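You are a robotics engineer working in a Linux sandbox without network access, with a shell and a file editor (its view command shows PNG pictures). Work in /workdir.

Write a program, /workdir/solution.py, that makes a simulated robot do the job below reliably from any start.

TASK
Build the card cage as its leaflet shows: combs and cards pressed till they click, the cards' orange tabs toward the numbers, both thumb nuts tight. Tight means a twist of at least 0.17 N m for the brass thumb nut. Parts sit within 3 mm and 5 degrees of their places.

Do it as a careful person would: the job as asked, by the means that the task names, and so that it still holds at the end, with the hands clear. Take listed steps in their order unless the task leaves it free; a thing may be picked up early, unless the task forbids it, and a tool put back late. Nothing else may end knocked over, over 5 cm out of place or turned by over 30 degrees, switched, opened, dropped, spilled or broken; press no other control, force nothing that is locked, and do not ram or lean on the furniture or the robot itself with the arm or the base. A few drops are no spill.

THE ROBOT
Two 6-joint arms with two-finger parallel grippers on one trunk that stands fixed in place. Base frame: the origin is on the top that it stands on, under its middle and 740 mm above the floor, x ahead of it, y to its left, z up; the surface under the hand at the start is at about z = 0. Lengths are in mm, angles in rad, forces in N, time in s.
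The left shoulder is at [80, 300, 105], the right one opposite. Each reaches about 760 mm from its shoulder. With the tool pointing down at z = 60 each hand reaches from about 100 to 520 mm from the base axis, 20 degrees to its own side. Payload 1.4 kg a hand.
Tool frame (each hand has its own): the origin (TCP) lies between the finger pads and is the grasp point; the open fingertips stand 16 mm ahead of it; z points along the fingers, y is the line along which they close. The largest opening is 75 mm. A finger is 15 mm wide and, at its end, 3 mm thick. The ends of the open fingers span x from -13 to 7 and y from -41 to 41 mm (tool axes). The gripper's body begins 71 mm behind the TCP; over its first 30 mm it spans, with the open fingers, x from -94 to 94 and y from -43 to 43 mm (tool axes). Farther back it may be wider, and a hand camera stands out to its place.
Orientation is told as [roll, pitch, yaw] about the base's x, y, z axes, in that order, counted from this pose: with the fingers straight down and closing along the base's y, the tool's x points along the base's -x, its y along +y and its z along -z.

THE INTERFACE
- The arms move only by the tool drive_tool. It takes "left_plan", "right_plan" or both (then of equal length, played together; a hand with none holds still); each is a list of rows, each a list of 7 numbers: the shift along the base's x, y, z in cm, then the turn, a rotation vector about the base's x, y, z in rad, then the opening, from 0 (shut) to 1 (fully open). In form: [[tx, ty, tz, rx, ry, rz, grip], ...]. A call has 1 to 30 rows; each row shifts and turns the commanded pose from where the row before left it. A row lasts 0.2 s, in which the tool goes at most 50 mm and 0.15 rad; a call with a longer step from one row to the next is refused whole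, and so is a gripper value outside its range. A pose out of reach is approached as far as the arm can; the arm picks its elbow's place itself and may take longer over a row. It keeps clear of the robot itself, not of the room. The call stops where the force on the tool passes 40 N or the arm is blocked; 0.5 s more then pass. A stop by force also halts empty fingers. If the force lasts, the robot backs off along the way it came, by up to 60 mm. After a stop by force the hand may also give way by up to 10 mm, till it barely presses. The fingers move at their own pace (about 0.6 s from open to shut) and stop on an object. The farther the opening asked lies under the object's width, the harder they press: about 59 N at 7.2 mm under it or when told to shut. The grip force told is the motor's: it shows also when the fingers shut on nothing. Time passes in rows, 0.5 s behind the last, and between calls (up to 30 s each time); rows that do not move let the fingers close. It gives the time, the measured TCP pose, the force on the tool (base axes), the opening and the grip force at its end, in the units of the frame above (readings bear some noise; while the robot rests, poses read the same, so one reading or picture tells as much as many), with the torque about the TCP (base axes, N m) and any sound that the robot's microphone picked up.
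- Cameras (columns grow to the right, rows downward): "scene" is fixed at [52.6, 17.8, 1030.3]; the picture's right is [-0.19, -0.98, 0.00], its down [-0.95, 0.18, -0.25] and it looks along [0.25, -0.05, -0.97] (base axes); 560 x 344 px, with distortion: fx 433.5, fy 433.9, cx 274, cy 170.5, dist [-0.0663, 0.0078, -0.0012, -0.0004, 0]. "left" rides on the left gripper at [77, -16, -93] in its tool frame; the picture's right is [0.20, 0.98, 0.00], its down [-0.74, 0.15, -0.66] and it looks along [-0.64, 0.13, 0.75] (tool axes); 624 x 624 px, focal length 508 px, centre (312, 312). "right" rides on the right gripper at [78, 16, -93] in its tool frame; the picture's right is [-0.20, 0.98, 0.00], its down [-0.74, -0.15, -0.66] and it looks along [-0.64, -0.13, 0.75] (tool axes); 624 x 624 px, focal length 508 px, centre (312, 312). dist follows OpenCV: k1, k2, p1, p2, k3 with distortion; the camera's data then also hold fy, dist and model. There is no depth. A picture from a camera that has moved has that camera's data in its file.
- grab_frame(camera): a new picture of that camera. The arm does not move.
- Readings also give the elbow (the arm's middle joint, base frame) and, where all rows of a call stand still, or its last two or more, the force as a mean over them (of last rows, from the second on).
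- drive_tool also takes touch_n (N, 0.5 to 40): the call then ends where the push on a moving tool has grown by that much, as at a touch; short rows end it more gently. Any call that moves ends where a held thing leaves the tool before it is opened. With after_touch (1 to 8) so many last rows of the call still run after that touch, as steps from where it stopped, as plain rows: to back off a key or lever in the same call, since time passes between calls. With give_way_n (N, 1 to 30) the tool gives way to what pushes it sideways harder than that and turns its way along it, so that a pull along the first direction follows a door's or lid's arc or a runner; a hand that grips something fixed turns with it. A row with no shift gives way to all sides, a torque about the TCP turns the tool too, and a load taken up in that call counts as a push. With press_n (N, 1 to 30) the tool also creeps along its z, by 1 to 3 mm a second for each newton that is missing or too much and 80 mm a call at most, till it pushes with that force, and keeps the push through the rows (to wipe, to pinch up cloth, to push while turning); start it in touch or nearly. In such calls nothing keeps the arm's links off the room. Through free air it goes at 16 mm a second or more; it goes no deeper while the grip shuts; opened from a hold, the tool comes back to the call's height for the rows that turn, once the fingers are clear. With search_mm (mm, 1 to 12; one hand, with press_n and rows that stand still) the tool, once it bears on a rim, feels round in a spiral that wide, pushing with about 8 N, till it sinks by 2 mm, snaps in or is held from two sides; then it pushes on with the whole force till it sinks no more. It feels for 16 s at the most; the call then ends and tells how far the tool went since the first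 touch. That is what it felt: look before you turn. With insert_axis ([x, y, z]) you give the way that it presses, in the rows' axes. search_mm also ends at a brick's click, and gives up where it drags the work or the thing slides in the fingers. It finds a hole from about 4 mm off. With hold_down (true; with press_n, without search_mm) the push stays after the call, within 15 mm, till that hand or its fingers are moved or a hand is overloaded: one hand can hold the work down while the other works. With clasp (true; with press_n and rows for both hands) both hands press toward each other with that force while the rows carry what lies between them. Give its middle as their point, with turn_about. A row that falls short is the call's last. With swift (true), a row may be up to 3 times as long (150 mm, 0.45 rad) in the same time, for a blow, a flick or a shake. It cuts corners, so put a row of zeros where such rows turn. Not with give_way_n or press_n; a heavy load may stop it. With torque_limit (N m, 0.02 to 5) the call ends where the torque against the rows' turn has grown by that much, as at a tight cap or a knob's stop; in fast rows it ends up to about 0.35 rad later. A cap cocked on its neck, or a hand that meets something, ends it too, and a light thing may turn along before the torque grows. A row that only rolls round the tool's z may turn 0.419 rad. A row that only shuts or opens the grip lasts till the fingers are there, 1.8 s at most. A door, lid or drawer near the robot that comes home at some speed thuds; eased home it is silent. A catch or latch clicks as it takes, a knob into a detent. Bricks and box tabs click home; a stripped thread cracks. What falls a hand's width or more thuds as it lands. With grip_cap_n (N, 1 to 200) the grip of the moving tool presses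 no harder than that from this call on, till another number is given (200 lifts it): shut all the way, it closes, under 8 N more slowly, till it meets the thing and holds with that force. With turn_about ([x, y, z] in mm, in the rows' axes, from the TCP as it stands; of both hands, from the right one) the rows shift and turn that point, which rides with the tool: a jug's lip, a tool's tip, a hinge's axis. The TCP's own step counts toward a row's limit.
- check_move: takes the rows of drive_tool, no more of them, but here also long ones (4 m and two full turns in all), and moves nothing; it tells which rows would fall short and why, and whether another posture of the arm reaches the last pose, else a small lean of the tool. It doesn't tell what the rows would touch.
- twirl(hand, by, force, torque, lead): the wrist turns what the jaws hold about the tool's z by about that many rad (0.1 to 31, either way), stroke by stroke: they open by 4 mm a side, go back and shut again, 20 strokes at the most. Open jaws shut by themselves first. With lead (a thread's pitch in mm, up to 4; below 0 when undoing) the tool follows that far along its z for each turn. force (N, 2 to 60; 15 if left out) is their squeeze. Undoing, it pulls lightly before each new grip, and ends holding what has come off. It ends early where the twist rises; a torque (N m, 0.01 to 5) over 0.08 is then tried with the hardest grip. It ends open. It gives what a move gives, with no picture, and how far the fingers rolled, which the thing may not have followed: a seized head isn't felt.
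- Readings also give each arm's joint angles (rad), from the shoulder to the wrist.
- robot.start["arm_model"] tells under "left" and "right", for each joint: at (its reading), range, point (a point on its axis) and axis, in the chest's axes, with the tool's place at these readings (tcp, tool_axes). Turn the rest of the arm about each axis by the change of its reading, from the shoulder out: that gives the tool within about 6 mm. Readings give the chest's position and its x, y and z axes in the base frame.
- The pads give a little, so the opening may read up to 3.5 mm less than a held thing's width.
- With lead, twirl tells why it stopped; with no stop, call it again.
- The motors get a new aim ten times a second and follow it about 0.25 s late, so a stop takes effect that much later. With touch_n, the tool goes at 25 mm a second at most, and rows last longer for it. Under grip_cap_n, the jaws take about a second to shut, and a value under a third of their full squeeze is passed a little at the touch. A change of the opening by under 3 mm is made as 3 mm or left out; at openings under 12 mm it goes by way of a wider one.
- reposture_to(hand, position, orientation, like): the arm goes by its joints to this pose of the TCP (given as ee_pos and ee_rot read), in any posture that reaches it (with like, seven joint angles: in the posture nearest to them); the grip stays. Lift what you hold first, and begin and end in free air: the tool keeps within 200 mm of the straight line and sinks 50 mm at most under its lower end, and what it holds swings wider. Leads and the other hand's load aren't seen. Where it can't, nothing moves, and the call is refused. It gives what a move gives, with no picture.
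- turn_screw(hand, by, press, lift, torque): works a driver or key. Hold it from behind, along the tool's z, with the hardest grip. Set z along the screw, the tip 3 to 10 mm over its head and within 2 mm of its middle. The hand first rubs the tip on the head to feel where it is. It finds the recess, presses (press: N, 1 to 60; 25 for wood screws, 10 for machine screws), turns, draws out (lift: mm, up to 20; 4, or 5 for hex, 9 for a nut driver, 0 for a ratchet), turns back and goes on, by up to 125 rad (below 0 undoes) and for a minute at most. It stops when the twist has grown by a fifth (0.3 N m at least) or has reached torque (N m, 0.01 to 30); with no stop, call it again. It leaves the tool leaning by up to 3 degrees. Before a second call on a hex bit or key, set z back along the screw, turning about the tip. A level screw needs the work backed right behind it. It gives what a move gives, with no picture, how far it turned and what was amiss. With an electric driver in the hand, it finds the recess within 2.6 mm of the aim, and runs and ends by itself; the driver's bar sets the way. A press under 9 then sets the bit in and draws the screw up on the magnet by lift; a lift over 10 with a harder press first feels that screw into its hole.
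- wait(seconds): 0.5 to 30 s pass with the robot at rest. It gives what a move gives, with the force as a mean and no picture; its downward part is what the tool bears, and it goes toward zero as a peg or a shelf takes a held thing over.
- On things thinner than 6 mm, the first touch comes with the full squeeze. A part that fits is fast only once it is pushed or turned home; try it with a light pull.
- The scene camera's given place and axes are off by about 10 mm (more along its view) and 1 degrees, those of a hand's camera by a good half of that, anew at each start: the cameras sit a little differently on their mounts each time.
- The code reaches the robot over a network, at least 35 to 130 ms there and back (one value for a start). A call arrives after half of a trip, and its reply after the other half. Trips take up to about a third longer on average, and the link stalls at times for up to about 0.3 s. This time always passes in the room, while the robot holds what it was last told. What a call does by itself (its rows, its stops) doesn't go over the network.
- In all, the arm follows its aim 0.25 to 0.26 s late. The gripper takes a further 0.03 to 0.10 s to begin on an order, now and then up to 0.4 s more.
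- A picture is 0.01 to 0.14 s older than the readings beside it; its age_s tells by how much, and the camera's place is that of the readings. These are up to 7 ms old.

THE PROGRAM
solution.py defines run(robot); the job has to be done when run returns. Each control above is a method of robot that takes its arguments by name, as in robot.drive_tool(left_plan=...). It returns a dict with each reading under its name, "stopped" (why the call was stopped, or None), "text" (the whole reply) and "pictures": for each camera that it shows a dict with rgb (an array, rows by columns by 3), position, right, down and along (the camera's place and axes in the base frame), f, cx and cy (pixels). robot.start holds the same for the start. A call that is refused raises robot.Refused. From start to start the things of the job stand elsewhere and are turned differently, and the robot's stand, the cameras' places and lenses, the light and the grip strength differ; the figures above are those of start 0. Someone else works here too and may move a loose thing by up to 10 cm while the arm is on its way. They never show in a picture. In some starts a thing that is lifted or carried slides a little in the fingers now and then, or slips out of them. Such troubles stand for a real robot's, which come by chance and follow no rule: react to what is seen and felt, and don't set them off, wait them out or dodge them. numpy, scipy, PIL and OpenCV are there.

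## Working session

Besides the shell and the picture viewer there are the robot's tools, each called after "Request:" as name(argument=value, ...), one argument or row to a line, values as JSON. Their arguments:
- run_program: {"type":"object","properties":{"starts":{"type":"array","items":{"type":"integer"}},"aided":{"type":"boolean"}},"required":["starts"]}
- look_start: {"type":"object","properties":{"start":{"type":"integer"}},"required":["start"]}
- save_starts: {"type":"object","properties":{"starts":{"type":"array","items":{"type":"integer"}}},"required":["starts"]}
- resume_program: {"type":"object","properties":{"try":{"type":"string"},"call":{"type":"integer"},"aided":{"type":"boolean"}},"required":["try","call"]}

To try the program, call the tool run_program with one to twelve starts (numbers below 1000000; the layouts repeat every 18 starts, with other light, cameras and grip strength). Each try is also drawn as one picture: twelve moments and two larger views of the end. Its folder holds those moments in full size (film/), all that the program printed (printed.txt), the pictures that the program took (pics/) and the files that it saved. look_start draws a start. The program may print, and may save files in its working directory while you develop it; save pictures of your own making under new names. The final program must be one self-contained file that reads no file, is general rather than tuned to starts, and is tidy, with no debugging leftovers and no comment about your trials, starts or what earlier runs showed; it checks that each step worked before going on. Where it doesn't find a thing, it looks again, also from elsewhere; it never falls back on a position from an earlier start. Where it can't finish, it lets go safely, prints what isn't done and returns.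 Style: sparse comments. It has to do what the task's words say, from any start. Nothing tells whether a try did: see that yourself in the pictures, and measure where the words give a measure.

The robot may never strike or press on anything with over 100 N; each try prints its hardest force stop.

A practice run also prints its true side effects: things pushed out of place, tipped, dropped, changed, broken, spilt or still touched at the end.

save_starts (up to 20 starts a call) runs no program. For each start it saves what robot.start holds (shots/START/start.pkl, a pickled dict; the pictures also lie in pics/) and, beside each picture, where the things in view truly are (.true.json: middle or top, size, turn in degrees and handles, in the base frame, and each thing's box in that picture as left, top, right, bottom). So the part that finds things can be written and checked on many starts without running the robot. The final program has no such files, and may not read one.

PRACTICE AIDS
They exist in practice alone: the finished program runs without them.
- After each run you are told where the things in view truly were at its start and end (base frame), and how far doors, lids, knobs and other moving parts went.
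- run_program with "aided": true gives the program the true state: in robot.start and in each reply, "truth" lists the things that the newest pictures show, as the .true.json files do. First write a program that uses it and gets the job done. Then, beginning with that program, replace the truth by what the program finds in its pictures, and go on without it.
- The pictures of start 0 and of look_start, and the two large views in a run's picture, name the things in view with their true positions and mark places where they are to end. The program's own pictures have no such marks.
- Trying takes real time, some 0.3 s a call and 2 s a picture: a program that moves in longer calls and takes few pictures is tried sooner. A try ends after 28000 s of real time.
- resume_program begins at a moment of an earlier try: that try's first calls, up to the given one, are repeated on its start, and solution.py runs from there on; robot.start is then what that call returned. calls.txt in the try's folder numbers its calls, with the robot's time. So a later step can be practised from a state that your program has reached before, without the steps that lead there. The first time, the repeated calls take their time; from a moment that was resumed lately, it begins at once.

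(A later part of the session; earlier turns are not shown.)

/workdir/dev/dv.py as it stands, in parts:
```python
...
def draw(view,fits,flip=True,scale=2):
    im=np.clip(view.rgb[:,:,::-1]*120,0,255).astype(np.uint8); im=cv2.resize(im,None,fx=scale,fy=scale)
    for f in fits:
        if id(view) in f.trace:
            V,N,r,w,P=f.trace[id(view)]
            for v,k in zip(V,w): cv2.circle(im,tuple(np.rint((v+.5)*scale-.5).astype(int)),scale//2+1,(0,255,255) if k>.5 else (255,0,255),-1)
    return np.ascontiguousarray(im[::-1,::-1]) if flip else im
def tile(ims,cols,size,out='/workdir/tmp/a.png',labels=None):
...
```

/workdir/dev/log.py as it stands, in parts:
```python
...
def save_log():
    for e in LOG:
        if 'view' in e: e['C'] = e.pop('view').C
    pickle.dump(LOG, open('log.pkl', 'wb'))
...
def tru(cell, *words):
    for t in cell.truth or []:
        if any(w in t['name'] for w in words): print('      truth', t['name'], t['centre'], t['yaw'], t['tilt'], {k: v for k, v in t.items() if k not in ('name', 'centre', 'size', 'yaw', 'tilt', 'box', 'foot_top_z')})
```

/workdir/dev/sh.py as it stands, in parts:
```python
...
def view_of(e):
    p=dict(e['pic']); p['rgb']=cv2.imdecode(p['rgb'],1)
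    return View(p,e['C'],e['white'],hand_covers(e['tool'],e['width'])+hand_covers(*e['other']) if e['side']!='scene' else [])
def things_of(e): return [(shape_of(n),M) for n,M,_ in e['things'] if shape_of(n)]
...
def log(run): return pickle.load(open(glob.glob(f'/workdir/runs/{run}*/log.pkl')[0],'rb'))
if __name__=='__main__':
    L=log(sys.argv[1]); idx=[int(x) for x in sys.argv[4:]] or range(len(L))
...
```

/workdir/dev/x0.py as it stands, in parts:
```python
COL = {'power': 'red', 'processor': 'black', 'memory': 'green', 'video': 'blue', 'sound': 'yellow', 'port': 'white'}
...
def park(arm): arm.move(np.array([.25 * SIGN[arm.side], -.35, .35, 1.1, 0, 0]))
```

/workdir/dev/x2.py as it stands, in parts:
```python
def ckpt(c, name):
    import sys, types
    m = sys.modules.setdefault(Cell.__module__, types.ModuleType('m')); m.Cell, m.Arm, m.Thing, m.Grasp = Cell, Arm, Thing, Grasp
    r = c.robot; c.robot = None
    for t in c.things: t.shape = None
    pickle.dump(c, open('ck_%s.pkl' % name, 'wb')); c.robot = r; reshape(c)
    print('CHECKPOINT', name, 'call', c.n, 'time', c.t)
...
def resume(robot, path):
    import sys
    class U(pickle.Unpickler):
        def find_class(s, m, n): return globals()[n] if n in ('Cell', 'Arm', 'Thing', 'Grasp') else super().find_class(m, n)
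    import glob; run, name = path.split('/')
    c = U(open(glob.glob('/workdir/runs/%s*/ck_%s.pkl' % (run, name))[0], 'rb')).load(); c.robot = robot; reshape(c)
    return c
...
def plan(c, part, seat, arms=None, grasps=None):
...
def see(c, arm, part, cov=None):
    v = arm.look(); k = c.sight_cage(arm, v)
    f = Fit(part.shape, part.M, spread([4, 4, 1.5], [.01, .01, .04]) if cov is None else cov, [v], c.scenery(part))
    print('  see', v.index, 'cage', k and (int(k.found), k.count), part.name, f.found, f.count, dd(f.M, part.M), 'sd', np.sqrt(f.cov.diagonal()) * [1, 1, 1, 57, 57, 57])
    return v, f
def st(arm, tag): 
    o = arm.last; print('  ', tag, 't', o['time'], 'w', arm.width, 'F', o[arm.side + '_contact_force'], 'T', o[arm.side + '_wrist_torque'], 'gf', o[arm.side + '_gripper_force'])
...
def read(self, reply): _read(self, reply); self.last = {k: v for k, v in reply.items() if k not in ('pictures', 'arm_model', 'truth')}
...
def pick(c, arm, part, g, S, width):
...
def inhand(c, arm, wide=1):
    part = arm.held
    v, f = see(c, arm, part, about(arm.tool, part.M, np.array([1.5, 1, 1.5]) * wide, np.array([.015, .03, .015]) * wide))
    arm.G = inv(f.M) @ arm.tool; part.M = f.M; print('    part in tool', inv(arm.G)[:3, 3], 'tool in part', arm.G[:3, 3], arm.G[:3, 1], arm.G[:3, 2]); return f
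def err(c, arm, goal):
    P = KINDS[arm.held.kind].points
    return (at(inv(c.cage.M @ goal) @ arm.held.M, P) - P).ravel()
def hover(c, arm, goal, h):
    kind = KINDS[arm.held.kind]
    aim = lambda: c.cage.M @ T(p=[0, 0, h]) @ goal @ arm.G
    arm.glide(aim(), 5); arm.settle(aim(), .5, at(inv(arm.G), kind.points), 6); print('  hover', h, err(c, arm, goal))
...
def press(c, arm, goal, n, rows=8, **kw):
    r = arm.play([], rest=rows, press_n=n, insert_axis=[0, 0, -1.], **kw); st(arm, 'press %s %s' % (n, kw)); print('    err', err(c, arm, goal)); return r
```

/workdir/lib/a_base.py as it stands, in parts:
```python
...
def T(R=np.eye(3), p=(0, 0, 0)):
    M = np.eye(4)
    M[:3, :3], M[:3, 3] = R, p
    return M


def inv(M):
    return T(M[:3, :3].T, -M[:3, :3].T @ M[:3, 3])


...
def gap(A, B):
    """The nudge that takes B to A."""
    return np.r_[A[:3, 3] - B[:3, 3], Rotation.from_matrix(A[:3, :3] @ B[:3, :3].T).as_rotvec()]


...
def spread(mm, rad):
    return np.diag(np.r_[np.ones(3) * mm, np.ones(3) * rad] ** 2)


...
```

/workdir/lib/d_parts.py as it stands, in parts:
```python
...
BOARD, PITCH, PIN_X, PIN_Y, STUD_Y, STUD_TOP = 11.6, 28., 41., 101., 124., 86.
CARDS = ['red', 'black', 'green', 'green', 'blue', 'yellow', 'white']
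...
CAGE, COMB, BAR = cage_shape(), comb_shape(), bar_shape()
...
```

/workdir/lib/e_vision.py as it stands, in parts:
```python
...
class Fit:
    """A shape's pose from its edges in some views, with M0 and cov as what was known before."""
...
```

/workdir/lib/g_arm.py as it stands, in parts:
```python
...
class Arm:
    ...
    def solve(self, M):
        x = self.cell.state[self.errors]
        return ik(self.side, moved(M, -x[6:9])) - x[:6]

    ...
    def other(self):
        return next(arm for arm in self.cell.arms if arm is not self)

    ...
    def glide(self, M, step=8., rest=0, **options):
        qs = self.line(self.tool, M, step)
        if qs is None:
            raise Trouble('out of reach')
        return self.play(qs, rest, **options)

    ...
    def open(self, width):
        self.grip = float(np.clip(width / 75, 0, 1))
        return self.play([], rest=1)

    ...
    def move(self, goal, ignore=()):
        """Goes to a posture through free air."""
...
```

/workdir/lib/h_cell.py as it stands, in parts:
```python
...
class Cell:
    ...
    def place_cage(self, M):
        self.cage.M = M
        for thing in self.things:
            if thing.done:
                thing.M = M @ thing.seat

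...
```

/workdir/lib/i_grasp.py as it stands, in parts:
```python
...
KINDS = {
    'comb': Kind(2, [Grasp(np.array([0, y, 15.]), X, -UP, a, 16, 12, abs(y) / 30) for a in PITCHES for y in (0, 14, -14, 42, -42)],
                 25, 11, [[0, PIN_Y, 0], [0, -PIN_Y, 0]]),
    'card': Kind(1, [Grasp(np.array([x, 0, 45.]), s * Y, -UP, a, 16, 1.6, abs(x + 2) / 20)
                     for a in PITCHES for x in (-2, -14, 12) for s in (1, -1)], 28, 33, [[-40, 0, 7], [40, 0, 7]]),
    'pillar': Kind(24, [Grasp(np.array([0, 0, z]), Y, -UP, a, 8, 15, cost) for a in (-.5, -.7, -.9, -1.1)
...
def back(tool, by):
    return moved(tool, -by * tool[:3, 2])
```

View /workdir/tmp/a.png

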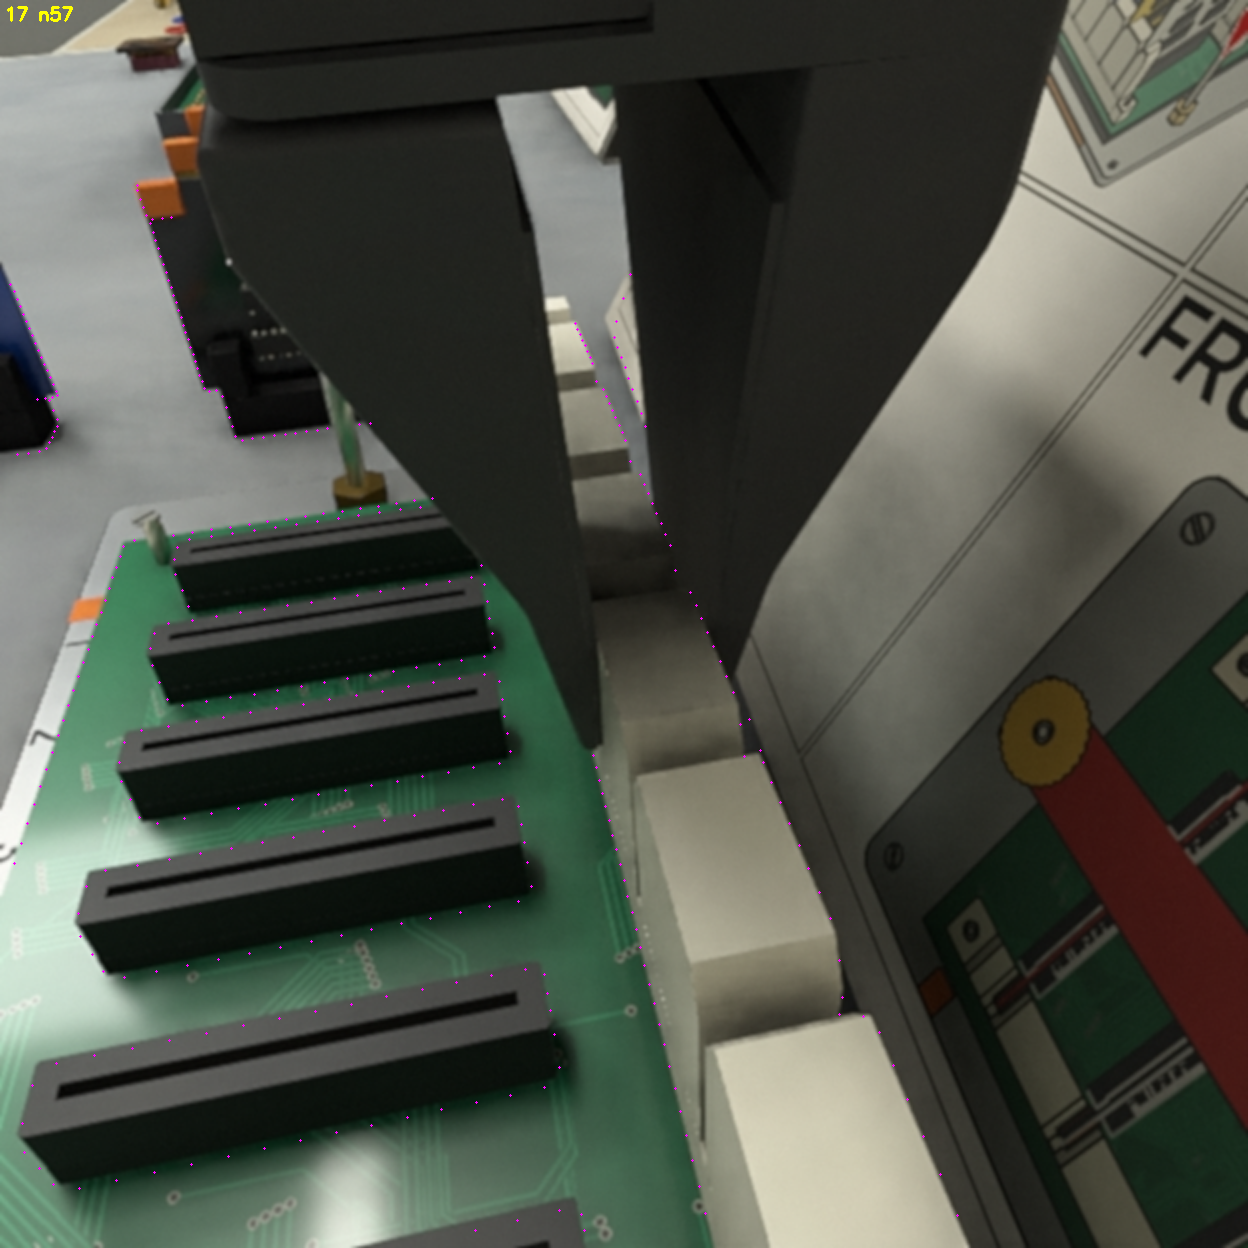

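```bash
cd /workdir && cat > dev/t10.py <<'E'
exec(open('/workdir/dev/sh.py').read().split("if __name__")[0])
L=log('009'); ims=[]
def dd(A, B): return gap(A, B) * [1, 1, 1, 57.3, 57.3, 57.3]
for i in range(12,21):
    e=L[i]; v=view_of(e); th=things_of(e); names=[n for n,_,_ in e['things']]
    k=names.index('comb')
    f=Fit(CAGE,th[0][1],spread(5,.03),[v],th[1:],(16,9,5,3,3))
    g=Fit(COMB,th[k][1],spread(3,.02),[v],th[:k]+th[k+1:],(16,9,5,3,3))
    print(i,f.found,f.count,dd(f.M,th[0][1]),np.sqrt(f.cov.diagonal())[:3],'comb',g.found,g.count,dd(inv(f.M)@g.M,T()),[ (t['centre'],t['yaw'],t['tilt']) for t in e['truth'] if 'comb' in t['name']][:1], e['pic']['age_s'] if 'age_s' in e['pic'] else '')
    ims.append(draw(v,[f,g]))
tile(ims[3:7],2,780)
E
python3 dev/t10.py
```

```text
12 164 172 [-0.33  1.05  0.02  0.4   0.08 -0.19] [0.49 0.73 0.91] comb 128 134 [-115.76   14.07  -11.44   -0.      0.16    5.49] [([302.0, -95.0, 18.0], -85.0, 0)] 0.018
13 118 123 [ 1.05 -0.69 -0.45  0.09  0.12 -0.02] [0.54 0.83 0.91] comb 132 140 [-115.91   14.44  -11.79    0.1     0.14    5.4 ] [([302.0, -95.0, 18.0], -85.0, 0)] 0.021
14 145 151 [-0.25  0.66 -0.15  0.12  0.12  0.09] [0.55 0.85 0.93] comb 70 81 [-115.89   14.7    12.16    0.13    0.18 -174.55] [([302.0, -95.0, 41.0], -84.0, 0)] 0.042
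15 148 232 [ 0.08 -1.76  0.08  0.13  0.19  0.06] [0.13 0.27 0.4 ] comb 49 81 [ 41.01   0.34  44.47  -0.83   0.05 179.8 ] [([459.0, -109.0, 74.0], -90.0, 0)] 0.042
16 134 216 [ 0.03  0.07  0.31 -0.04 -0.05 -0.05] [0.11 0.24 0.32] comb 62 81 [  41.75    0.25   15.75   -0.15    0.38 -179.81] [([460.0, -110.0, 46.0], -90.0, 0)] 0.036
17 136 218 [-0.32  1.01 -0.32 -0.06  0.07  0.15] [0.1  0.24 0.31] comb 56 81 [ 43.42  -0.22  15.26  -0.49  -0.14 179.91] [([462.0, -110.0, 45.0], -90.0, 0)] 0.04
18 119 184 [-0.18  0.41 -0.19 -0.01  0.04  0.02] [0.1  0.26 0.29] comb 69 81 [ 40.75   0.11   1.22  -0.2   -0.75 179.99] [([459.0, -110.0, 31.0], -90.0, 0)] 0.023
19 43 162 [-2.19  3.26 -6.09 -2.27  1.2   1.16] [0.15 0.72 0.76] comb 24 54 [ 41.47  -4.95  -1.19  -2.42  -3.78 178.89] [([459.0, -110.0, 30.0], -90.0, 0)] 0.044
20 101 231 [ 0.12 -1.12  0.36  0.13  0.11 -0.01] [0.11 0.3  0.36] comb 84 90 [  40.9     1.28   -1.47   -0.62    0.97 -179.99] [([459.0, -110.0, 30.0], -90.0, 0)] 0.031
```

View /workdir/tmp/a.png

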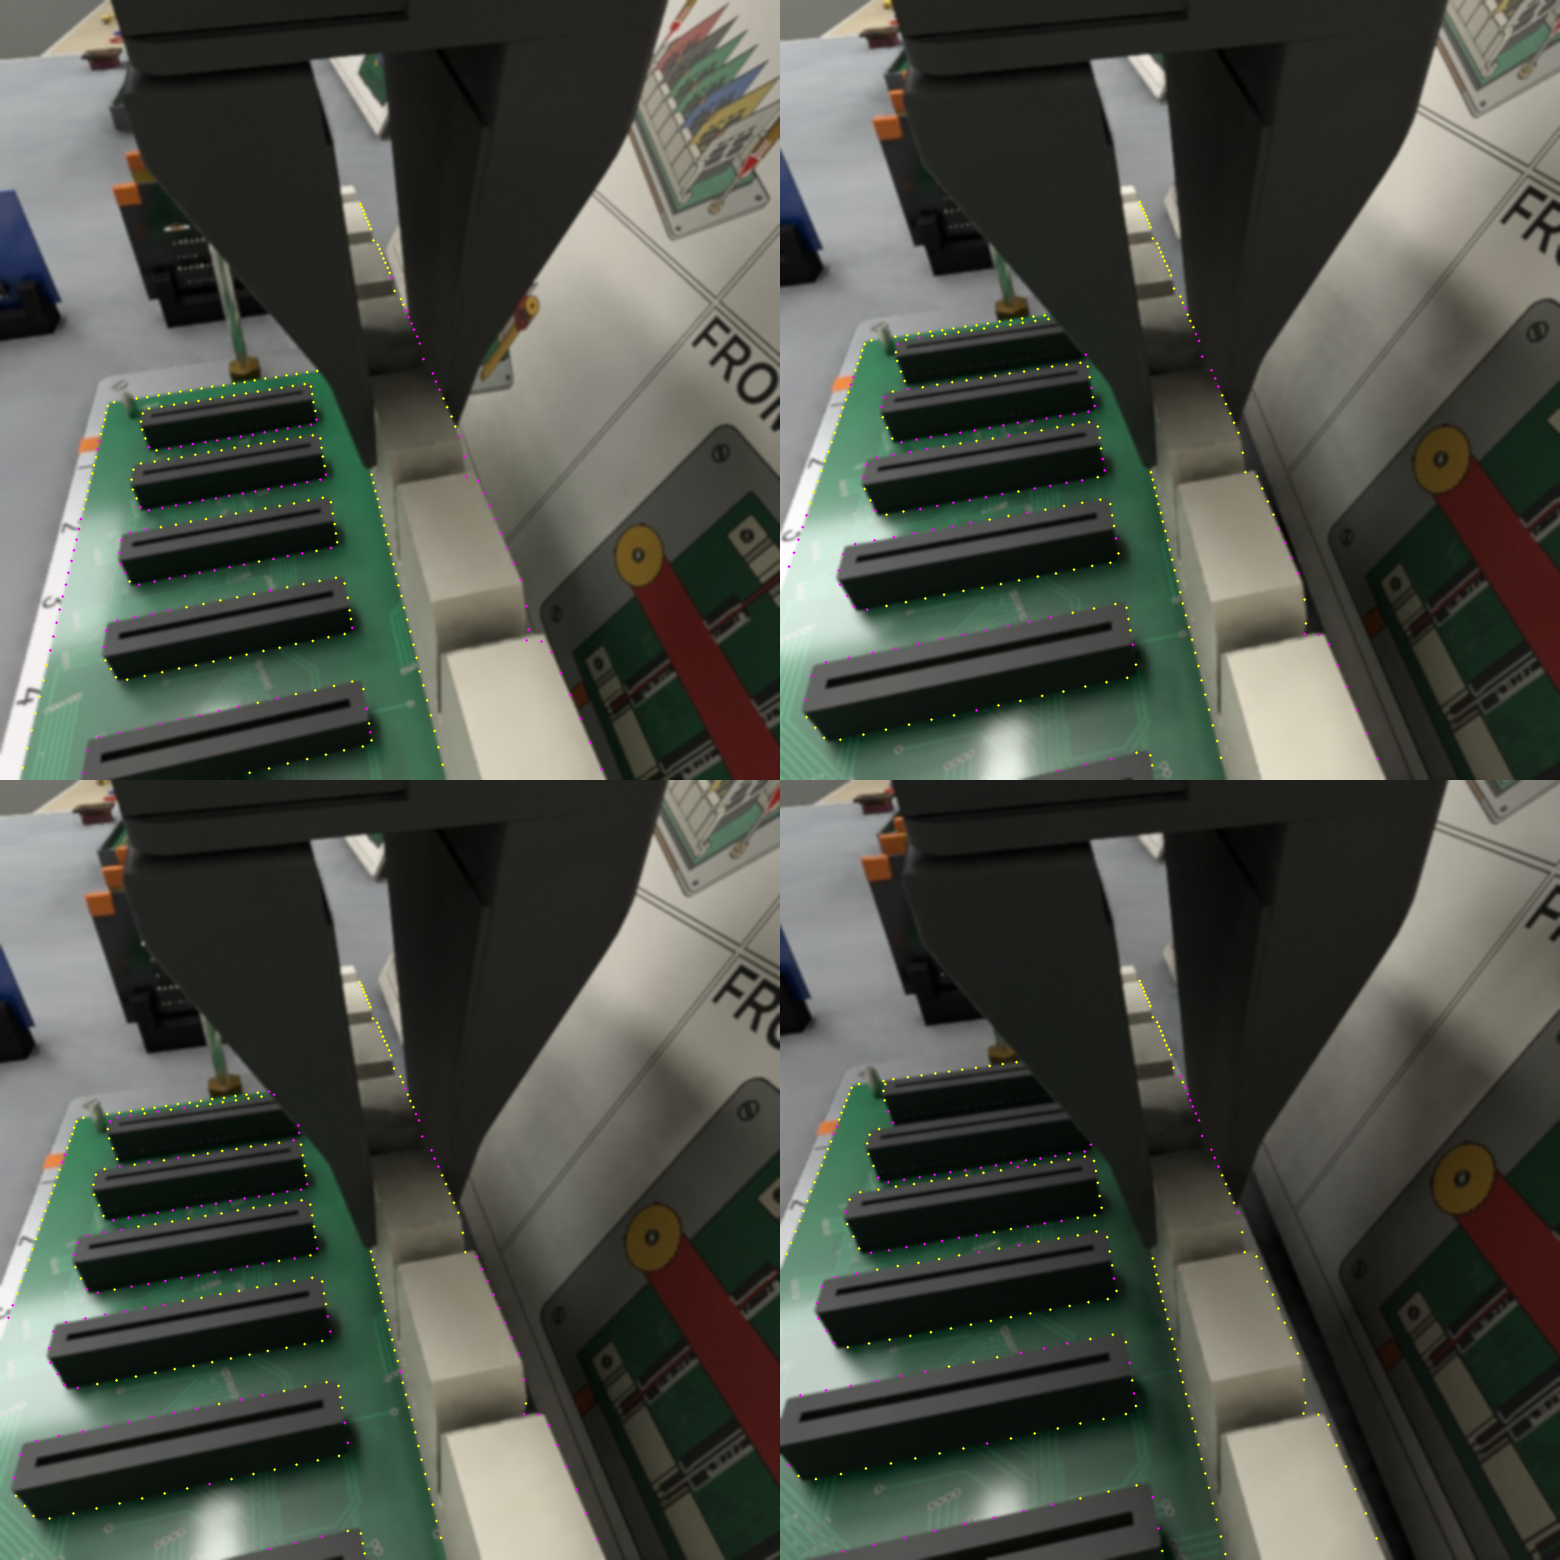

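```bash
cd /workdir
cat > dev/x1.py <<'E'
def install(c, part, seat, off=(0, 0, 0), forces=(12, 20, 30), arms=None, snap=True):
    kind = KINDS[part.kind]
    arm, g, S1, S2, w = plan(c, part, seat, arms)
    if arm.other.q[1] > -.2: park(arm.other)
    pick(c, arm, part, g, S1, w); goal = seat @ S2
    arm.move(arm.solve(c.cage.M @ T(p=[0, 0, kind.entry + 15]) @ goal @ arm.G)); inhand(c, arm)
    hover(c, arm, T(p=off) @ goal, kind.entry + 5); inhand(c, arm, .5); print('  seen err', err(c, arm, goal)); tru(c, part.word); ckpt(c, 'hover' + part.name + str(c.n))
    arm.glide(c.cage.M @ T(p=[0, 0, -3]) @ T(p=off) @ goal @ arm.G, 3, touch_n=5); st(arm, 'touch'); print(err(c, arm, goal)); inhand(c, arm, .5); print('  seen err', err(c, arm, goal)); tru(c, part.word)
    for n in forces:
        r = press(c, arm, goal, n)
        if 'heard' in r['text']: print({k: v for k, v in r.items() if not k.startswith(('left', 'right', 'pic', 'truth', 'text'))}); break
    arm.glide(arm.tool); st(arm, 'relaxed'); inhand(c, arm); print('  seen err', err(c, arm, goal)); tru(c, part.word)
    arm.held = None; part.done, part.seat = True, goal; arm.open(g.width + 12); arm.glide(back(arm.tool, 40)); see(c, arm, part); tru(c, part.word); ckpt(c, 'end' + part.name + str(c.n))
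    return arm
def named(c, name, k=0):
    t = [t for t in c.things if t.name == name and not t.done][k]; t.word = {v: k for k, v in COL.items()}.get(name, name); return t
def run(robot):
    try:
        c = resume(robot, '009/end')
        t = named(c, 'comb'); t.done, t.seat = True, T(p=[PIN_X, 0, 0]); c.place_cage(c.cage.M)
        install(c, named(c, 'comb'), T(p=[-PIN_X, 0, 0]))
        for k in range(2):
            install(c, named(c, CARDS[k]), T(p=[0, (3 - k) * PITCH, 1.5]))
    finally: save_log()
E
./mk dev/log.py dev/x0.py dev/x2.py dev/x1.py
```

```text
(no output)
```

Request:
resume_program(
  try="009_start0",
  call=67,
  aided=true,
)

```text
start 0: the program ran to its end; ended at 187 s after 92 calls; force stops 0; side effects: none; picture: runs/010_start0/film.png
truly, at the start (base frame, mm): spacer pillar middle [303.0, -270.0, 38.0], turned -90.0 degrees; spacer pillar middle [303.0, -325.0, 38.0], turned -90.0 degrees; locking bar middle [217.0, -104.0, 13.0], turned -90.0 degrees; guide comb middle [302.0, -95.0, 18.0], turned -85.0 degrees; guide comb middle [262.0, -112.0, 18.0], turned -90.0 degrees; power card middle [418.0, -391.0, 37.0], turned -90.0 degrees; processor card middle [418.0, 79.0, 37.0], turned -90.0 degrees; memory card middle [418.0, 169.0, 37.0], turned -90.0 degrees; memory card middle [418.0, -301.0, 37.0], turned -90.0 degrees; video card middle [288.0, 89.0, 37.0], turned -90.0 degrees; sound card middle [418.0, 124.0, 37.0], turned -90.0 degrees; port card middle [418.0, -346.0, 37.0], turned -90.0 degrees; brass thumb nut middle [240.0, -363.0, 7.0], turned 34.0 degrees; brass thumb nut middle [137.0, -63.0, 7.0], turned 86.0 degrees; scrap tray middle [398.0, 315.0, 11.0], turned -90.0 degrees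; cooling fan middle [374.0, 530.0, 62.0], turned -90.0 degrees
truly, at the end (base frame, mm): locking bar middle [217.0, -104.0, 13.0], turned -90.0 degrees; guide comb middle [459.0, -110.0, 30.0], turned -90.0 degrees; guide comb middle [377.0, -110.0, 30.0], turned -90.0 degrees; power card middle [418.0, -27.0, 49.0], turned -90.0 degrees; processor card middle [420.0, -55.0, 51.0], turned -90.0 degrees; memory card middle [418.0, 169.0, 37.0], turned -90.0 degrees; memory card middle [418.0, -301.0, 37.0], turned -90.0 degrees; video card middle [288.0, 89.0, 37.0], turned -90.0 degrees; sound card middle [418.0, 124.0, 37.0], turned -90.0 degrees; port card middle [418.0, -346.0, 37.0], turned -90.0 degrees; brass thumb nut middle [240.0, -363.0, 7.0], turned 34.0 degrees; brass thumb nut middle [137.0, -63.0, 7.0], turned 86.0 degrees; leaflet middle [583.0, -101.0, 133.0], turned -93.0 degrees; scrap tray middle [398.0, 315.0, 11.0], turned -90.0 degrees; cooling fan middle [374.0, 530.0, 62.0], turned -90.0 degrees; open console middle [388.0, 530.0, 42.0], turned -90.0 degrees
    part in tool [20.35  0.62 56.61] tool in part [-9.89 -0.58 59.34] [ 0.  1. -0.] [ 0.49 -0.   -0.87]
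  see 19 cage (84, 128) black 75 138 [-1.04 -0.05  0.24 -0.18  0.23 -0.1 ] sd [0.65 0.12 0.65 0.14 0.53 0.16]
    part in tool [21.15  0.56 55.9 ] tool in part [-9.08 -0.72 59.07] [0. 1. 0.] [ 0.49  0.   -0.87]
  hover 38 [-1.04 -0.73 37.96 -1.04 -0.53 37.84]
  see 20 cage None black 61 130 [-0.25 -0.07 -0.18 -0.12  0.23  0.06] sd [0.44 0.11 0.44 0.15 0.36 0.14]
    part in tool [21.46  0.49 55.94] tool in part [-9.07 -0.77 59.22] [0.   1.   0.01] [ 0.5   0.   -0.87]
  seen err [-0.85 -1.69 37.99 -0.85 -1.51 37.51]
      truth processor card [416.0, -57.0, 84.0] -90.0 1 {}
CHECKPOINT hoverblack149 call 149 time 175.5
   [150] right drive_tool stopped in row 6 (right hand): the force on the tool changed by as much as was asked; the commanded pose now lies on the row's line, as far along as the tool got ["stopped in row 6 (right hand): the force on the tool changed by as much as was asked; the commanded pose now lies on the row's line, as far along as the tool got"]
   touch t 177.3 w 0.5 F [-1.3, -1.1, -0.7] T [-0.03, -0.04, 0.02] gf 59.3
[-1.42 -2.23 26.42 -1.42 -2.02 25.9 ]
  see 21 cage (72, 110) black 69 136 [ 0.08  0.03  0.11  0.11 -0.04 -0.04] sd [0.48 0.09 0.44 0.12 0.41 0.14]
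    part in tool [21.34  0.52 55.88] tool in part [-9.11 -0.69 59.12] [0. 1. 0.] [ 0.49  0.   -0.87]
  seen err [-2.04 -3.05 26.5  -2.04 -2.89 25.96]
      truth processor card [415.0, -58.0, 73.0] -90.0 1 {}
   press 12 {} t 179.6 w 0.5 F [-1.7, -1.2, 11.9] T [-0.02, 0.49, 0.05] gf 59.1
    err [-0.68 -2.97 23.96 -0.68 -2.47 23.9 ]
   press 20 {} t 181.7 w 0.5 F [-2.7, 0.0, 17.6] T [-0.11, 0.59, 0.01] gf 59.3
    err [ 2.65 -0.43  4.76  2.64 -0.65  5.94]
   press 30 {} t 183.9 w 0.5 F [-9.8, -1.4, 26.6] T [-0.06, -0.31, -0.01] gf 59.1
    err [ 7.93 -1.89 -5.59  7.86 -2.05 -2.24]
   relaxed t 184.6 w 0.5 F [-9.6, -1.7, 26.7] T [-0.06, -0.39, -0.01] gf 58.4
  see 22 cage None black 4 35 [-0.56  0.    0.8   0.07  0.7   0.48] sd [2.18 0.72 1.19 0.78 1.48 0.34]
    part in tool [21.39  0.52 54.91] tool in part [-9.3  -0.53 58.19] [0.01 1.   0.  ] [ 0.51 -0.   -0.86]
  seen err [ 7.52 -1.4  -4.32  7.48 -0.93 -1.8 ]
      truth processor card [420.0, -55.0, 51.0] -90.0 7 {}
  see 23 cage (89, 127) black 8 62 [-1.62 -1.35 -0.19 -0.54  0.04 -0.86] sd [1.45 0.52 1.42 0.44 0.56 0.64]
      truth processor card [420.0, -55.0, 51.0] -90.0 6 {}
CHECKPOINT endblack159 call 159 time 187.3
```

```bash
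cd /workdir && cut -c1-230 runs/010_start0/printed.txt | head -100; python3 dev/sh.py 010 4 390 8 9 10 11 12 13 14 15 16 17 18 19 20 21 22 23
```

```text
plan comb right cost 0.34 [ 0.    3.18 31.97] [ 0.   -0.2  -0.98] clear 3.0445797686306935 11.999991708431605 24 [ 0.73  0.09  0.53  0.87  0.16 -0.84] [ 0.53  0.43  0.04  1.05  0.19 -1.04]
  see 0 cage (108, 130) comb 169 178 [-0.7  -0.55  0.87 -0.1   0.43 -0.46] sd [0.09 0.86 0.93 0.38 0.24 0.08]
  see 1 cage (64, 77) comb 134 146 [-0.53  1.25 -0.22  0.04 -0.16  0.23] sd [0.08 0.56 0.54 0.22 0.18 0.06]
  at grasp [ 0.86 -0.35 -0.25  0.12 -0.15 -0.02]
   before t 101.0 w 36.5 F [0.2, 2.0, -0.2] T [0.03, 0.0, 0.01] gf 0.0
   shut t 102.1 w 11.5 F [0.2, 1.5, 2.0] T [-0.05, -0.03, -0.04] gf 59.2
  at grasp [ 0.86 -0.66  0.05  0.11 -0.15  0.21]
   lifted t 103.8 w 11.5 F [-0.4, -0.4, -1.8] T [0.01, -0.02, 0.02] gf 59.3
  see 2 cage (78, 95) comb 72 83 [-0.28  0.22 -0.53  0.66 -0.18  0.17] sd [0.13 0.97 0.81 0.76 0.35 0.22]
    part in tool [ 2.55  1.21 32.71] tool in part [-1.23  3.69 32.6 ] [1. 0. 0.] [ 0.   -0.19 -0.98]
  see 3 cage (107, 149) comb 73 83 [-0.01 -0.19 -0.03 -0.26  0.21 -0.07] sd [0.13 0.9  0.77 0.7  0.35 0.2 ]
    part in tool [ 2.74  1.22 32.71] tool in part [-1.13  3.65 32.62] [ 1.  0. -0.] [-0.   -0.19 -0.98]
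  hover 16 [ 0.88  0.03 16.35  0.94  0.03 16.24]
  see 4 cage (90, 146) comb 73 83 [-0.   -0.01 -0.04  0.   -0.02  0.07] sd [0.11 0.62 0.5  0.54 0.23 0.16]
    part in tool [ 2.76  1.23 32.74] tool in part [-1.14  3.64 32.66] [ 1.  0. -0.] [-0.   -0.19 -0.98]
  seen err [-0.79  0.99 16.32 -1.16  0.99 16.23]
      truth guide comb [459.0, -110.0, 30.0] -90.0 0 {}
      truth guide comb [378.0, -111.0, 46.0] -90.0 0 {}
CHECKPOINT hovercomb89 call 89 time 111.3
   [90] right drive_tool stopped in row 7 (right hand): the force on the tool changed by as much as was asked; the commanded pose now lies on the row's line, as far along as the tool got ["stopped in row 7 (right hand): the force 
   touch t 113.6 w 11.5 F [0.9, -0.1, 2.5] T [0.02, 0.32, -0.01] gf 59.7
[0.83 0.2  0.83 0.77 0.2  1.71]
  see 5 cage (88, 139) comb 71 83 [ 0.02  0.01  0.    0.04 -0.03  0.03] sd [0.12 0.62 0.5  0.55 0.23 0.17]
    part in tool [ 2.75  1.21 32.74] tool in part [-1.13  3.63 32.66] [ 1.  0. -0.] [-0.   -0.19 -0.98]
  seen err [-0.27 -0.04  0.64  0.08 -0.04  1.53]
      truth guide comb [459.0, -110.0, 30.0] -90.0 0 {}
      truth guide comb [377.0, -110.0, 31.0] -90.0 0 {}
   press 12 {} t 115.8 w 11.5 F [2.0, -0.5, 11.7] T [0.05, 0.32, -0.07] gf 59.3
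    err [ 1.26 -0.03 -0.55  1.74 -0.03  0.18]
   [93] right drive_tool None ['heard: snap']
   press 20 {} t 118.0 w 11.5 F [0.7, 0.7, 19.4] T [0.0, 0.35, -0.05] gf 59.1
    err [ 1.01  0.11 -2.04  1.31  0.11 -1.69]
{'stopped': None, 'time': 118.0, 'chest position': [-0.2, -0.0, 105.1], 'chest axes': [[1.0, 0.0, 0.0002], [0.0, 1.0, -0.0001], [-0.0002, 0.0001, 1.0]], 'heard': 'snap'}
   relaxed t 118.8 w 11.5 F [1.7, 0.1, 18.1] T [0.12, 0.47, -0.01] gf 59.0
  see 6 cage None comb 39 46 [ 0.04  0.03  0.12  0.08 -0.03  0.09] sd [0.56 1.23 0.82 1.   0.83 0.32]
    part in tool [ 2.7   1.16 32.63] tool in part [-1.1   3.61 32.55] [ 1. -0. -0.] [-0.   -0.19 -0.98]
  seen err [ 0.29 -0.53 -2.21  0.82 -0.53 -1.65]
      truth guide comb [459.0, -110.0, 30.0] -90.0 0 {}
      truth guide comb [377.0, -110.0, 30.0] -90.0 1 {}
  see 7 cage (110, 160) comb 129 136 [ 0.32 -0.12  0.12  0.12  0.26  0.01] sd [0.12 0.72 0.8  0.34 0.26 0.09]
      truth guide comb [459.0, -110.0, 30.0] -90.0 0 {}
      truth guide comb [377.0, -110.0, 30.0] -90.0 0 {}
CHECKPOINT endcomb98 call 98 time 121.6
plan red right cost 0.25 [-7.49  0.   62.26] [ 0.34  0.   -0.94] clear 18.218497856295837 9.299985489755306 24 [-0.26  0.26  0.2   0.83  0.1  -0.26] [ 0.66  0.6  -0.34  1.08 -0.2   0.62]
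  see 8 cage None red 65 102 [ 0.05 -0.7  -1.04  0.14  0.27  0.  ] sd [1.26 0.31 1.09 0.24 0.48 0.17]
  see 9 cage None red 76 108 [ 0.16 -0.07 -0.43  0.07  0.06 -0.05] sd [0.59 0.22 0.59 0.17 0.23 0.13]
  at grasp [-0.27 -0.43  0.83 -0.15 -0.2   0.05]
   before t 132.7 w 24.5 F [0.0, 0.0, 1.8] T [0.06, 0.07, -0.02] gf 0.0
   shut t 133.7 w 0.5 F [-0.7, -0.4, 1.4] T [0.01, -0.04, -0.02] gf 58.1
  at grasp [-0.07 -0.52 -0.2  -0.15 -0.08 -0.01]
   lifted t 135.4 w 0.5 F [0.0, 0.3, -0.7] T [-0.03, -0.04, -0.03] gf 57.6
  see 10 cage None red 81 139 [ 0.    0.71 -1.   -0.07  0.78  0.28] sd [0.61 0.15 0.9  0.15 0.57 0.21]
    part in tool [14.61  1.4  61.81] tool in part [-8.42 -1.27 62.95] [ 0.  1. -0.] [ 0.36 -0.   -0.93]
  see 11 cage (107, 128) red 69 139 [ 0.29 -0.43 -0.38 -0.22 -0.   -0.2 ] sd [0.6  0.16 0.93 0.16 0.58 0.22]
    part in tool [14.47  0.96 62.27] tool in part [-8.71 -1.11 63.33] [0. 1. 0.] [ 0.36  0.   -0.93]
  hover 38 [ 0.   -0.15 38.01  0.   -0.17 38.24]
  see 12 cage (100, 120) red 63 139 [ 0.26 -0.02 -0.02  0.06 -0.27  0.04] sd [0.51 0.13 0.53 0.13 0.44 0.2 ]
    part in tool [14.23  0.94 62.38] tool in part [-8.68 -1.02 63.39] [0. 1. 0.] [ 0.35  0.   -0.94]
  seen err [-0.01 -0.89 37.42 -0.01 -0.79 37.92]
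      truth power card [418.0, -27.0, 83.0] -90.0 1 {}
CHECKPOINT hoverred116 call 116 time 141.8
   [117] right drive_tool stopped in row 12 (right hand): the force on the tool changed by as much as was asked; the commanded pose now lies on the row's line, as far along as the tool got ["stopped in row 12 (right hand): the for
   touch t 144.9 w 0.5 F [-2.0, -1.6, -2.0] T [0.0, 0.0, -0.02] gf 57.6
[0.39 1.21 7.53 0.38 1.52 8.17]
  see 13 cage (86, 116) red 44 89 [-0.26  0.24  0.04  0.27  0.23  0.1 ] sd [0.92 0.13 0.54 0.17 0.63 0.25]
    part in tool [14.46  1.18 62.25] tool in part [-8.67 -0.95 63.32] [ 0.  1. -0.] [ 0.36 -0.   -0.93]
  seen err [0.02 0.02 8.27 0.01 0.44 8.64]
      truth power card [418.0, -27.0, 54.0] -90.0 1 {}
   press 12 {} t 147.2 w 0.5 F [-2.1, -0.8, 14.1] T [-0.04, -0.09, -0.04] gf 58.0
    err [ 0.29 -0.43  5.77  0.29 -0.06  6.43]
   press 20 {} t 149.3 w 0.5 F [-4.0, -1.0, 20.0] T [-0.05, -0.25, -0.06] gf 57.7
    err [ 0.37 -0.58  4.05  0.36 -0.25  5.1 ]
   [121] right drive_tool None ['heard: snap']
   press 30 {} t 151.5 w 0.8 F [-3.4, -1.6, 27.0] T [-0.14, 0.24, -0.06] gf 58.4
    err [ 0.42 -1.35 -5.56  0.4  -0.73 -4.27]
{'stopped': None, 'time': 151.5, 'chest position': [-0.2, -0.0, 105.1], 'chest axes': [[1.0, 0.0, 0.0004], [0.0, 1.0, 0.0], [-0.0004, 0.0, 1.0]], 'heard': 'snap'}
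   relaxed t 152.2 w 0.8 F [-3.8, -1.8, 26.5] T [-0.18, 0.09, -0.11] gf 58.4
  see 14 cage None red 12 41 [ 0.09 -0.11  0.74 -0.09  0.82  0.08] sd [2.23 0.97 1.03 0.78 1.48 0.61]
    part in tool [14.1   1.08 61.6 ] tool in part [-9.68 -0.93 62.45] [ 0.  1. -0.] [ 0.37 -0.   -0.93]
  seen err [ 0.7  -0.87 -3.46  0.69 -0.11 -3.26]
      truth power card [418.0, -27.0, 49.0] -90.0 0 {}
  see 15 cage (98, 146) red 5 68 [-6.56  1.69 -0.65 -0.3  -0.15  0.87] sd [1.77 1.33 1.36 0.53 0.55 1.72]
      truth power card [418.0, -27.0, 49.0] -90.0 0 {}
CHECKPOINT endred126 call 126 time 154.8
plan black right cost 0.43 [-9.67  0.   62.16] [ 0.48  0.   -0.88] clear 11.201428802058382 9.299998574886683 24 [ 0.87  0.86 -0.72  1.14 -0.36  0.79] [ 0.65  0.41 -0.02  0.82 -0.28  0.58]
  see 16 cage (58, 63) black 59 86 [ 2.13 -0.54  0.15  0.03  0.15 -0.33] sd [1.73 0.53 1.18 0.46 0.54 0.18]
  see 17 cage None black 57 89 [0.52 0.52 0.41 0.06 0.04 0.12] sd [1.1  0.35 0.73 0.27 0.27 0.15]
  at grasp [-0.12  0.11 -1.23 -0.2  -0.15 -0.09]
   before t 164.0 w 25.8 F [-0.6, -2.1, -1.2] T [0.01, 0.01, -0.04] gf 0.1
   shut t 165.0 w 0.5 F [0.2, 1.3, 0.0] T [-0.02, -0.03, -0.02] gf 59.0
  at grasp [-0.18  0.21 -2.51  0.13  0.13  0.17]
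   lifted t 166.7 w 0.5 F [-1.6, -3.9, -1.7] T [0.01, -0.06, -0.01] gf 58.9
  see 18 cage None black 57 126 [-0.71  0.98  0.2   0.15  0.72  0.29] sd [0.72 0.12 0.71 0.18 0.5  0.17]
    part in tool [20.35  0.62 56.61] tool in part [-9.89 -0.58 59.34] [ 0.  1. -0.] [ 0.49 -0.   -0.87]
  see 19 cage (84, 128) black 75 138 [-1.04 -0.05  0.24 -0.18  0.23 -0.1 ] sd [0.65 0.12 0.65 0.14 0.53 0.16]
    part in tool [21.15  0.56 55.9 ] tool in part [-9.08 -0.72 59.07] [0. 1. 0.] [ 0.49  0.   -0.87]
  hover 38 [-1.04 -0.73 37.96 -1.04 -0.53 37.84]
  see 20 cage None black 61 130 [-0.25 -0.07 -0.18 -0.12  0.23  0.06] sd [0.44 0.11 0.44 0.15 0.36 0.14]
    part in tool [21.46  0.49 55.94] tool in part [-9.07 -0.77 59.22] [0.   1.   0.01] [ 0.5   0.   -0.87]
  seen err [-0.85 -1.69 37.99 -0.85 -1.51 37.51]
```

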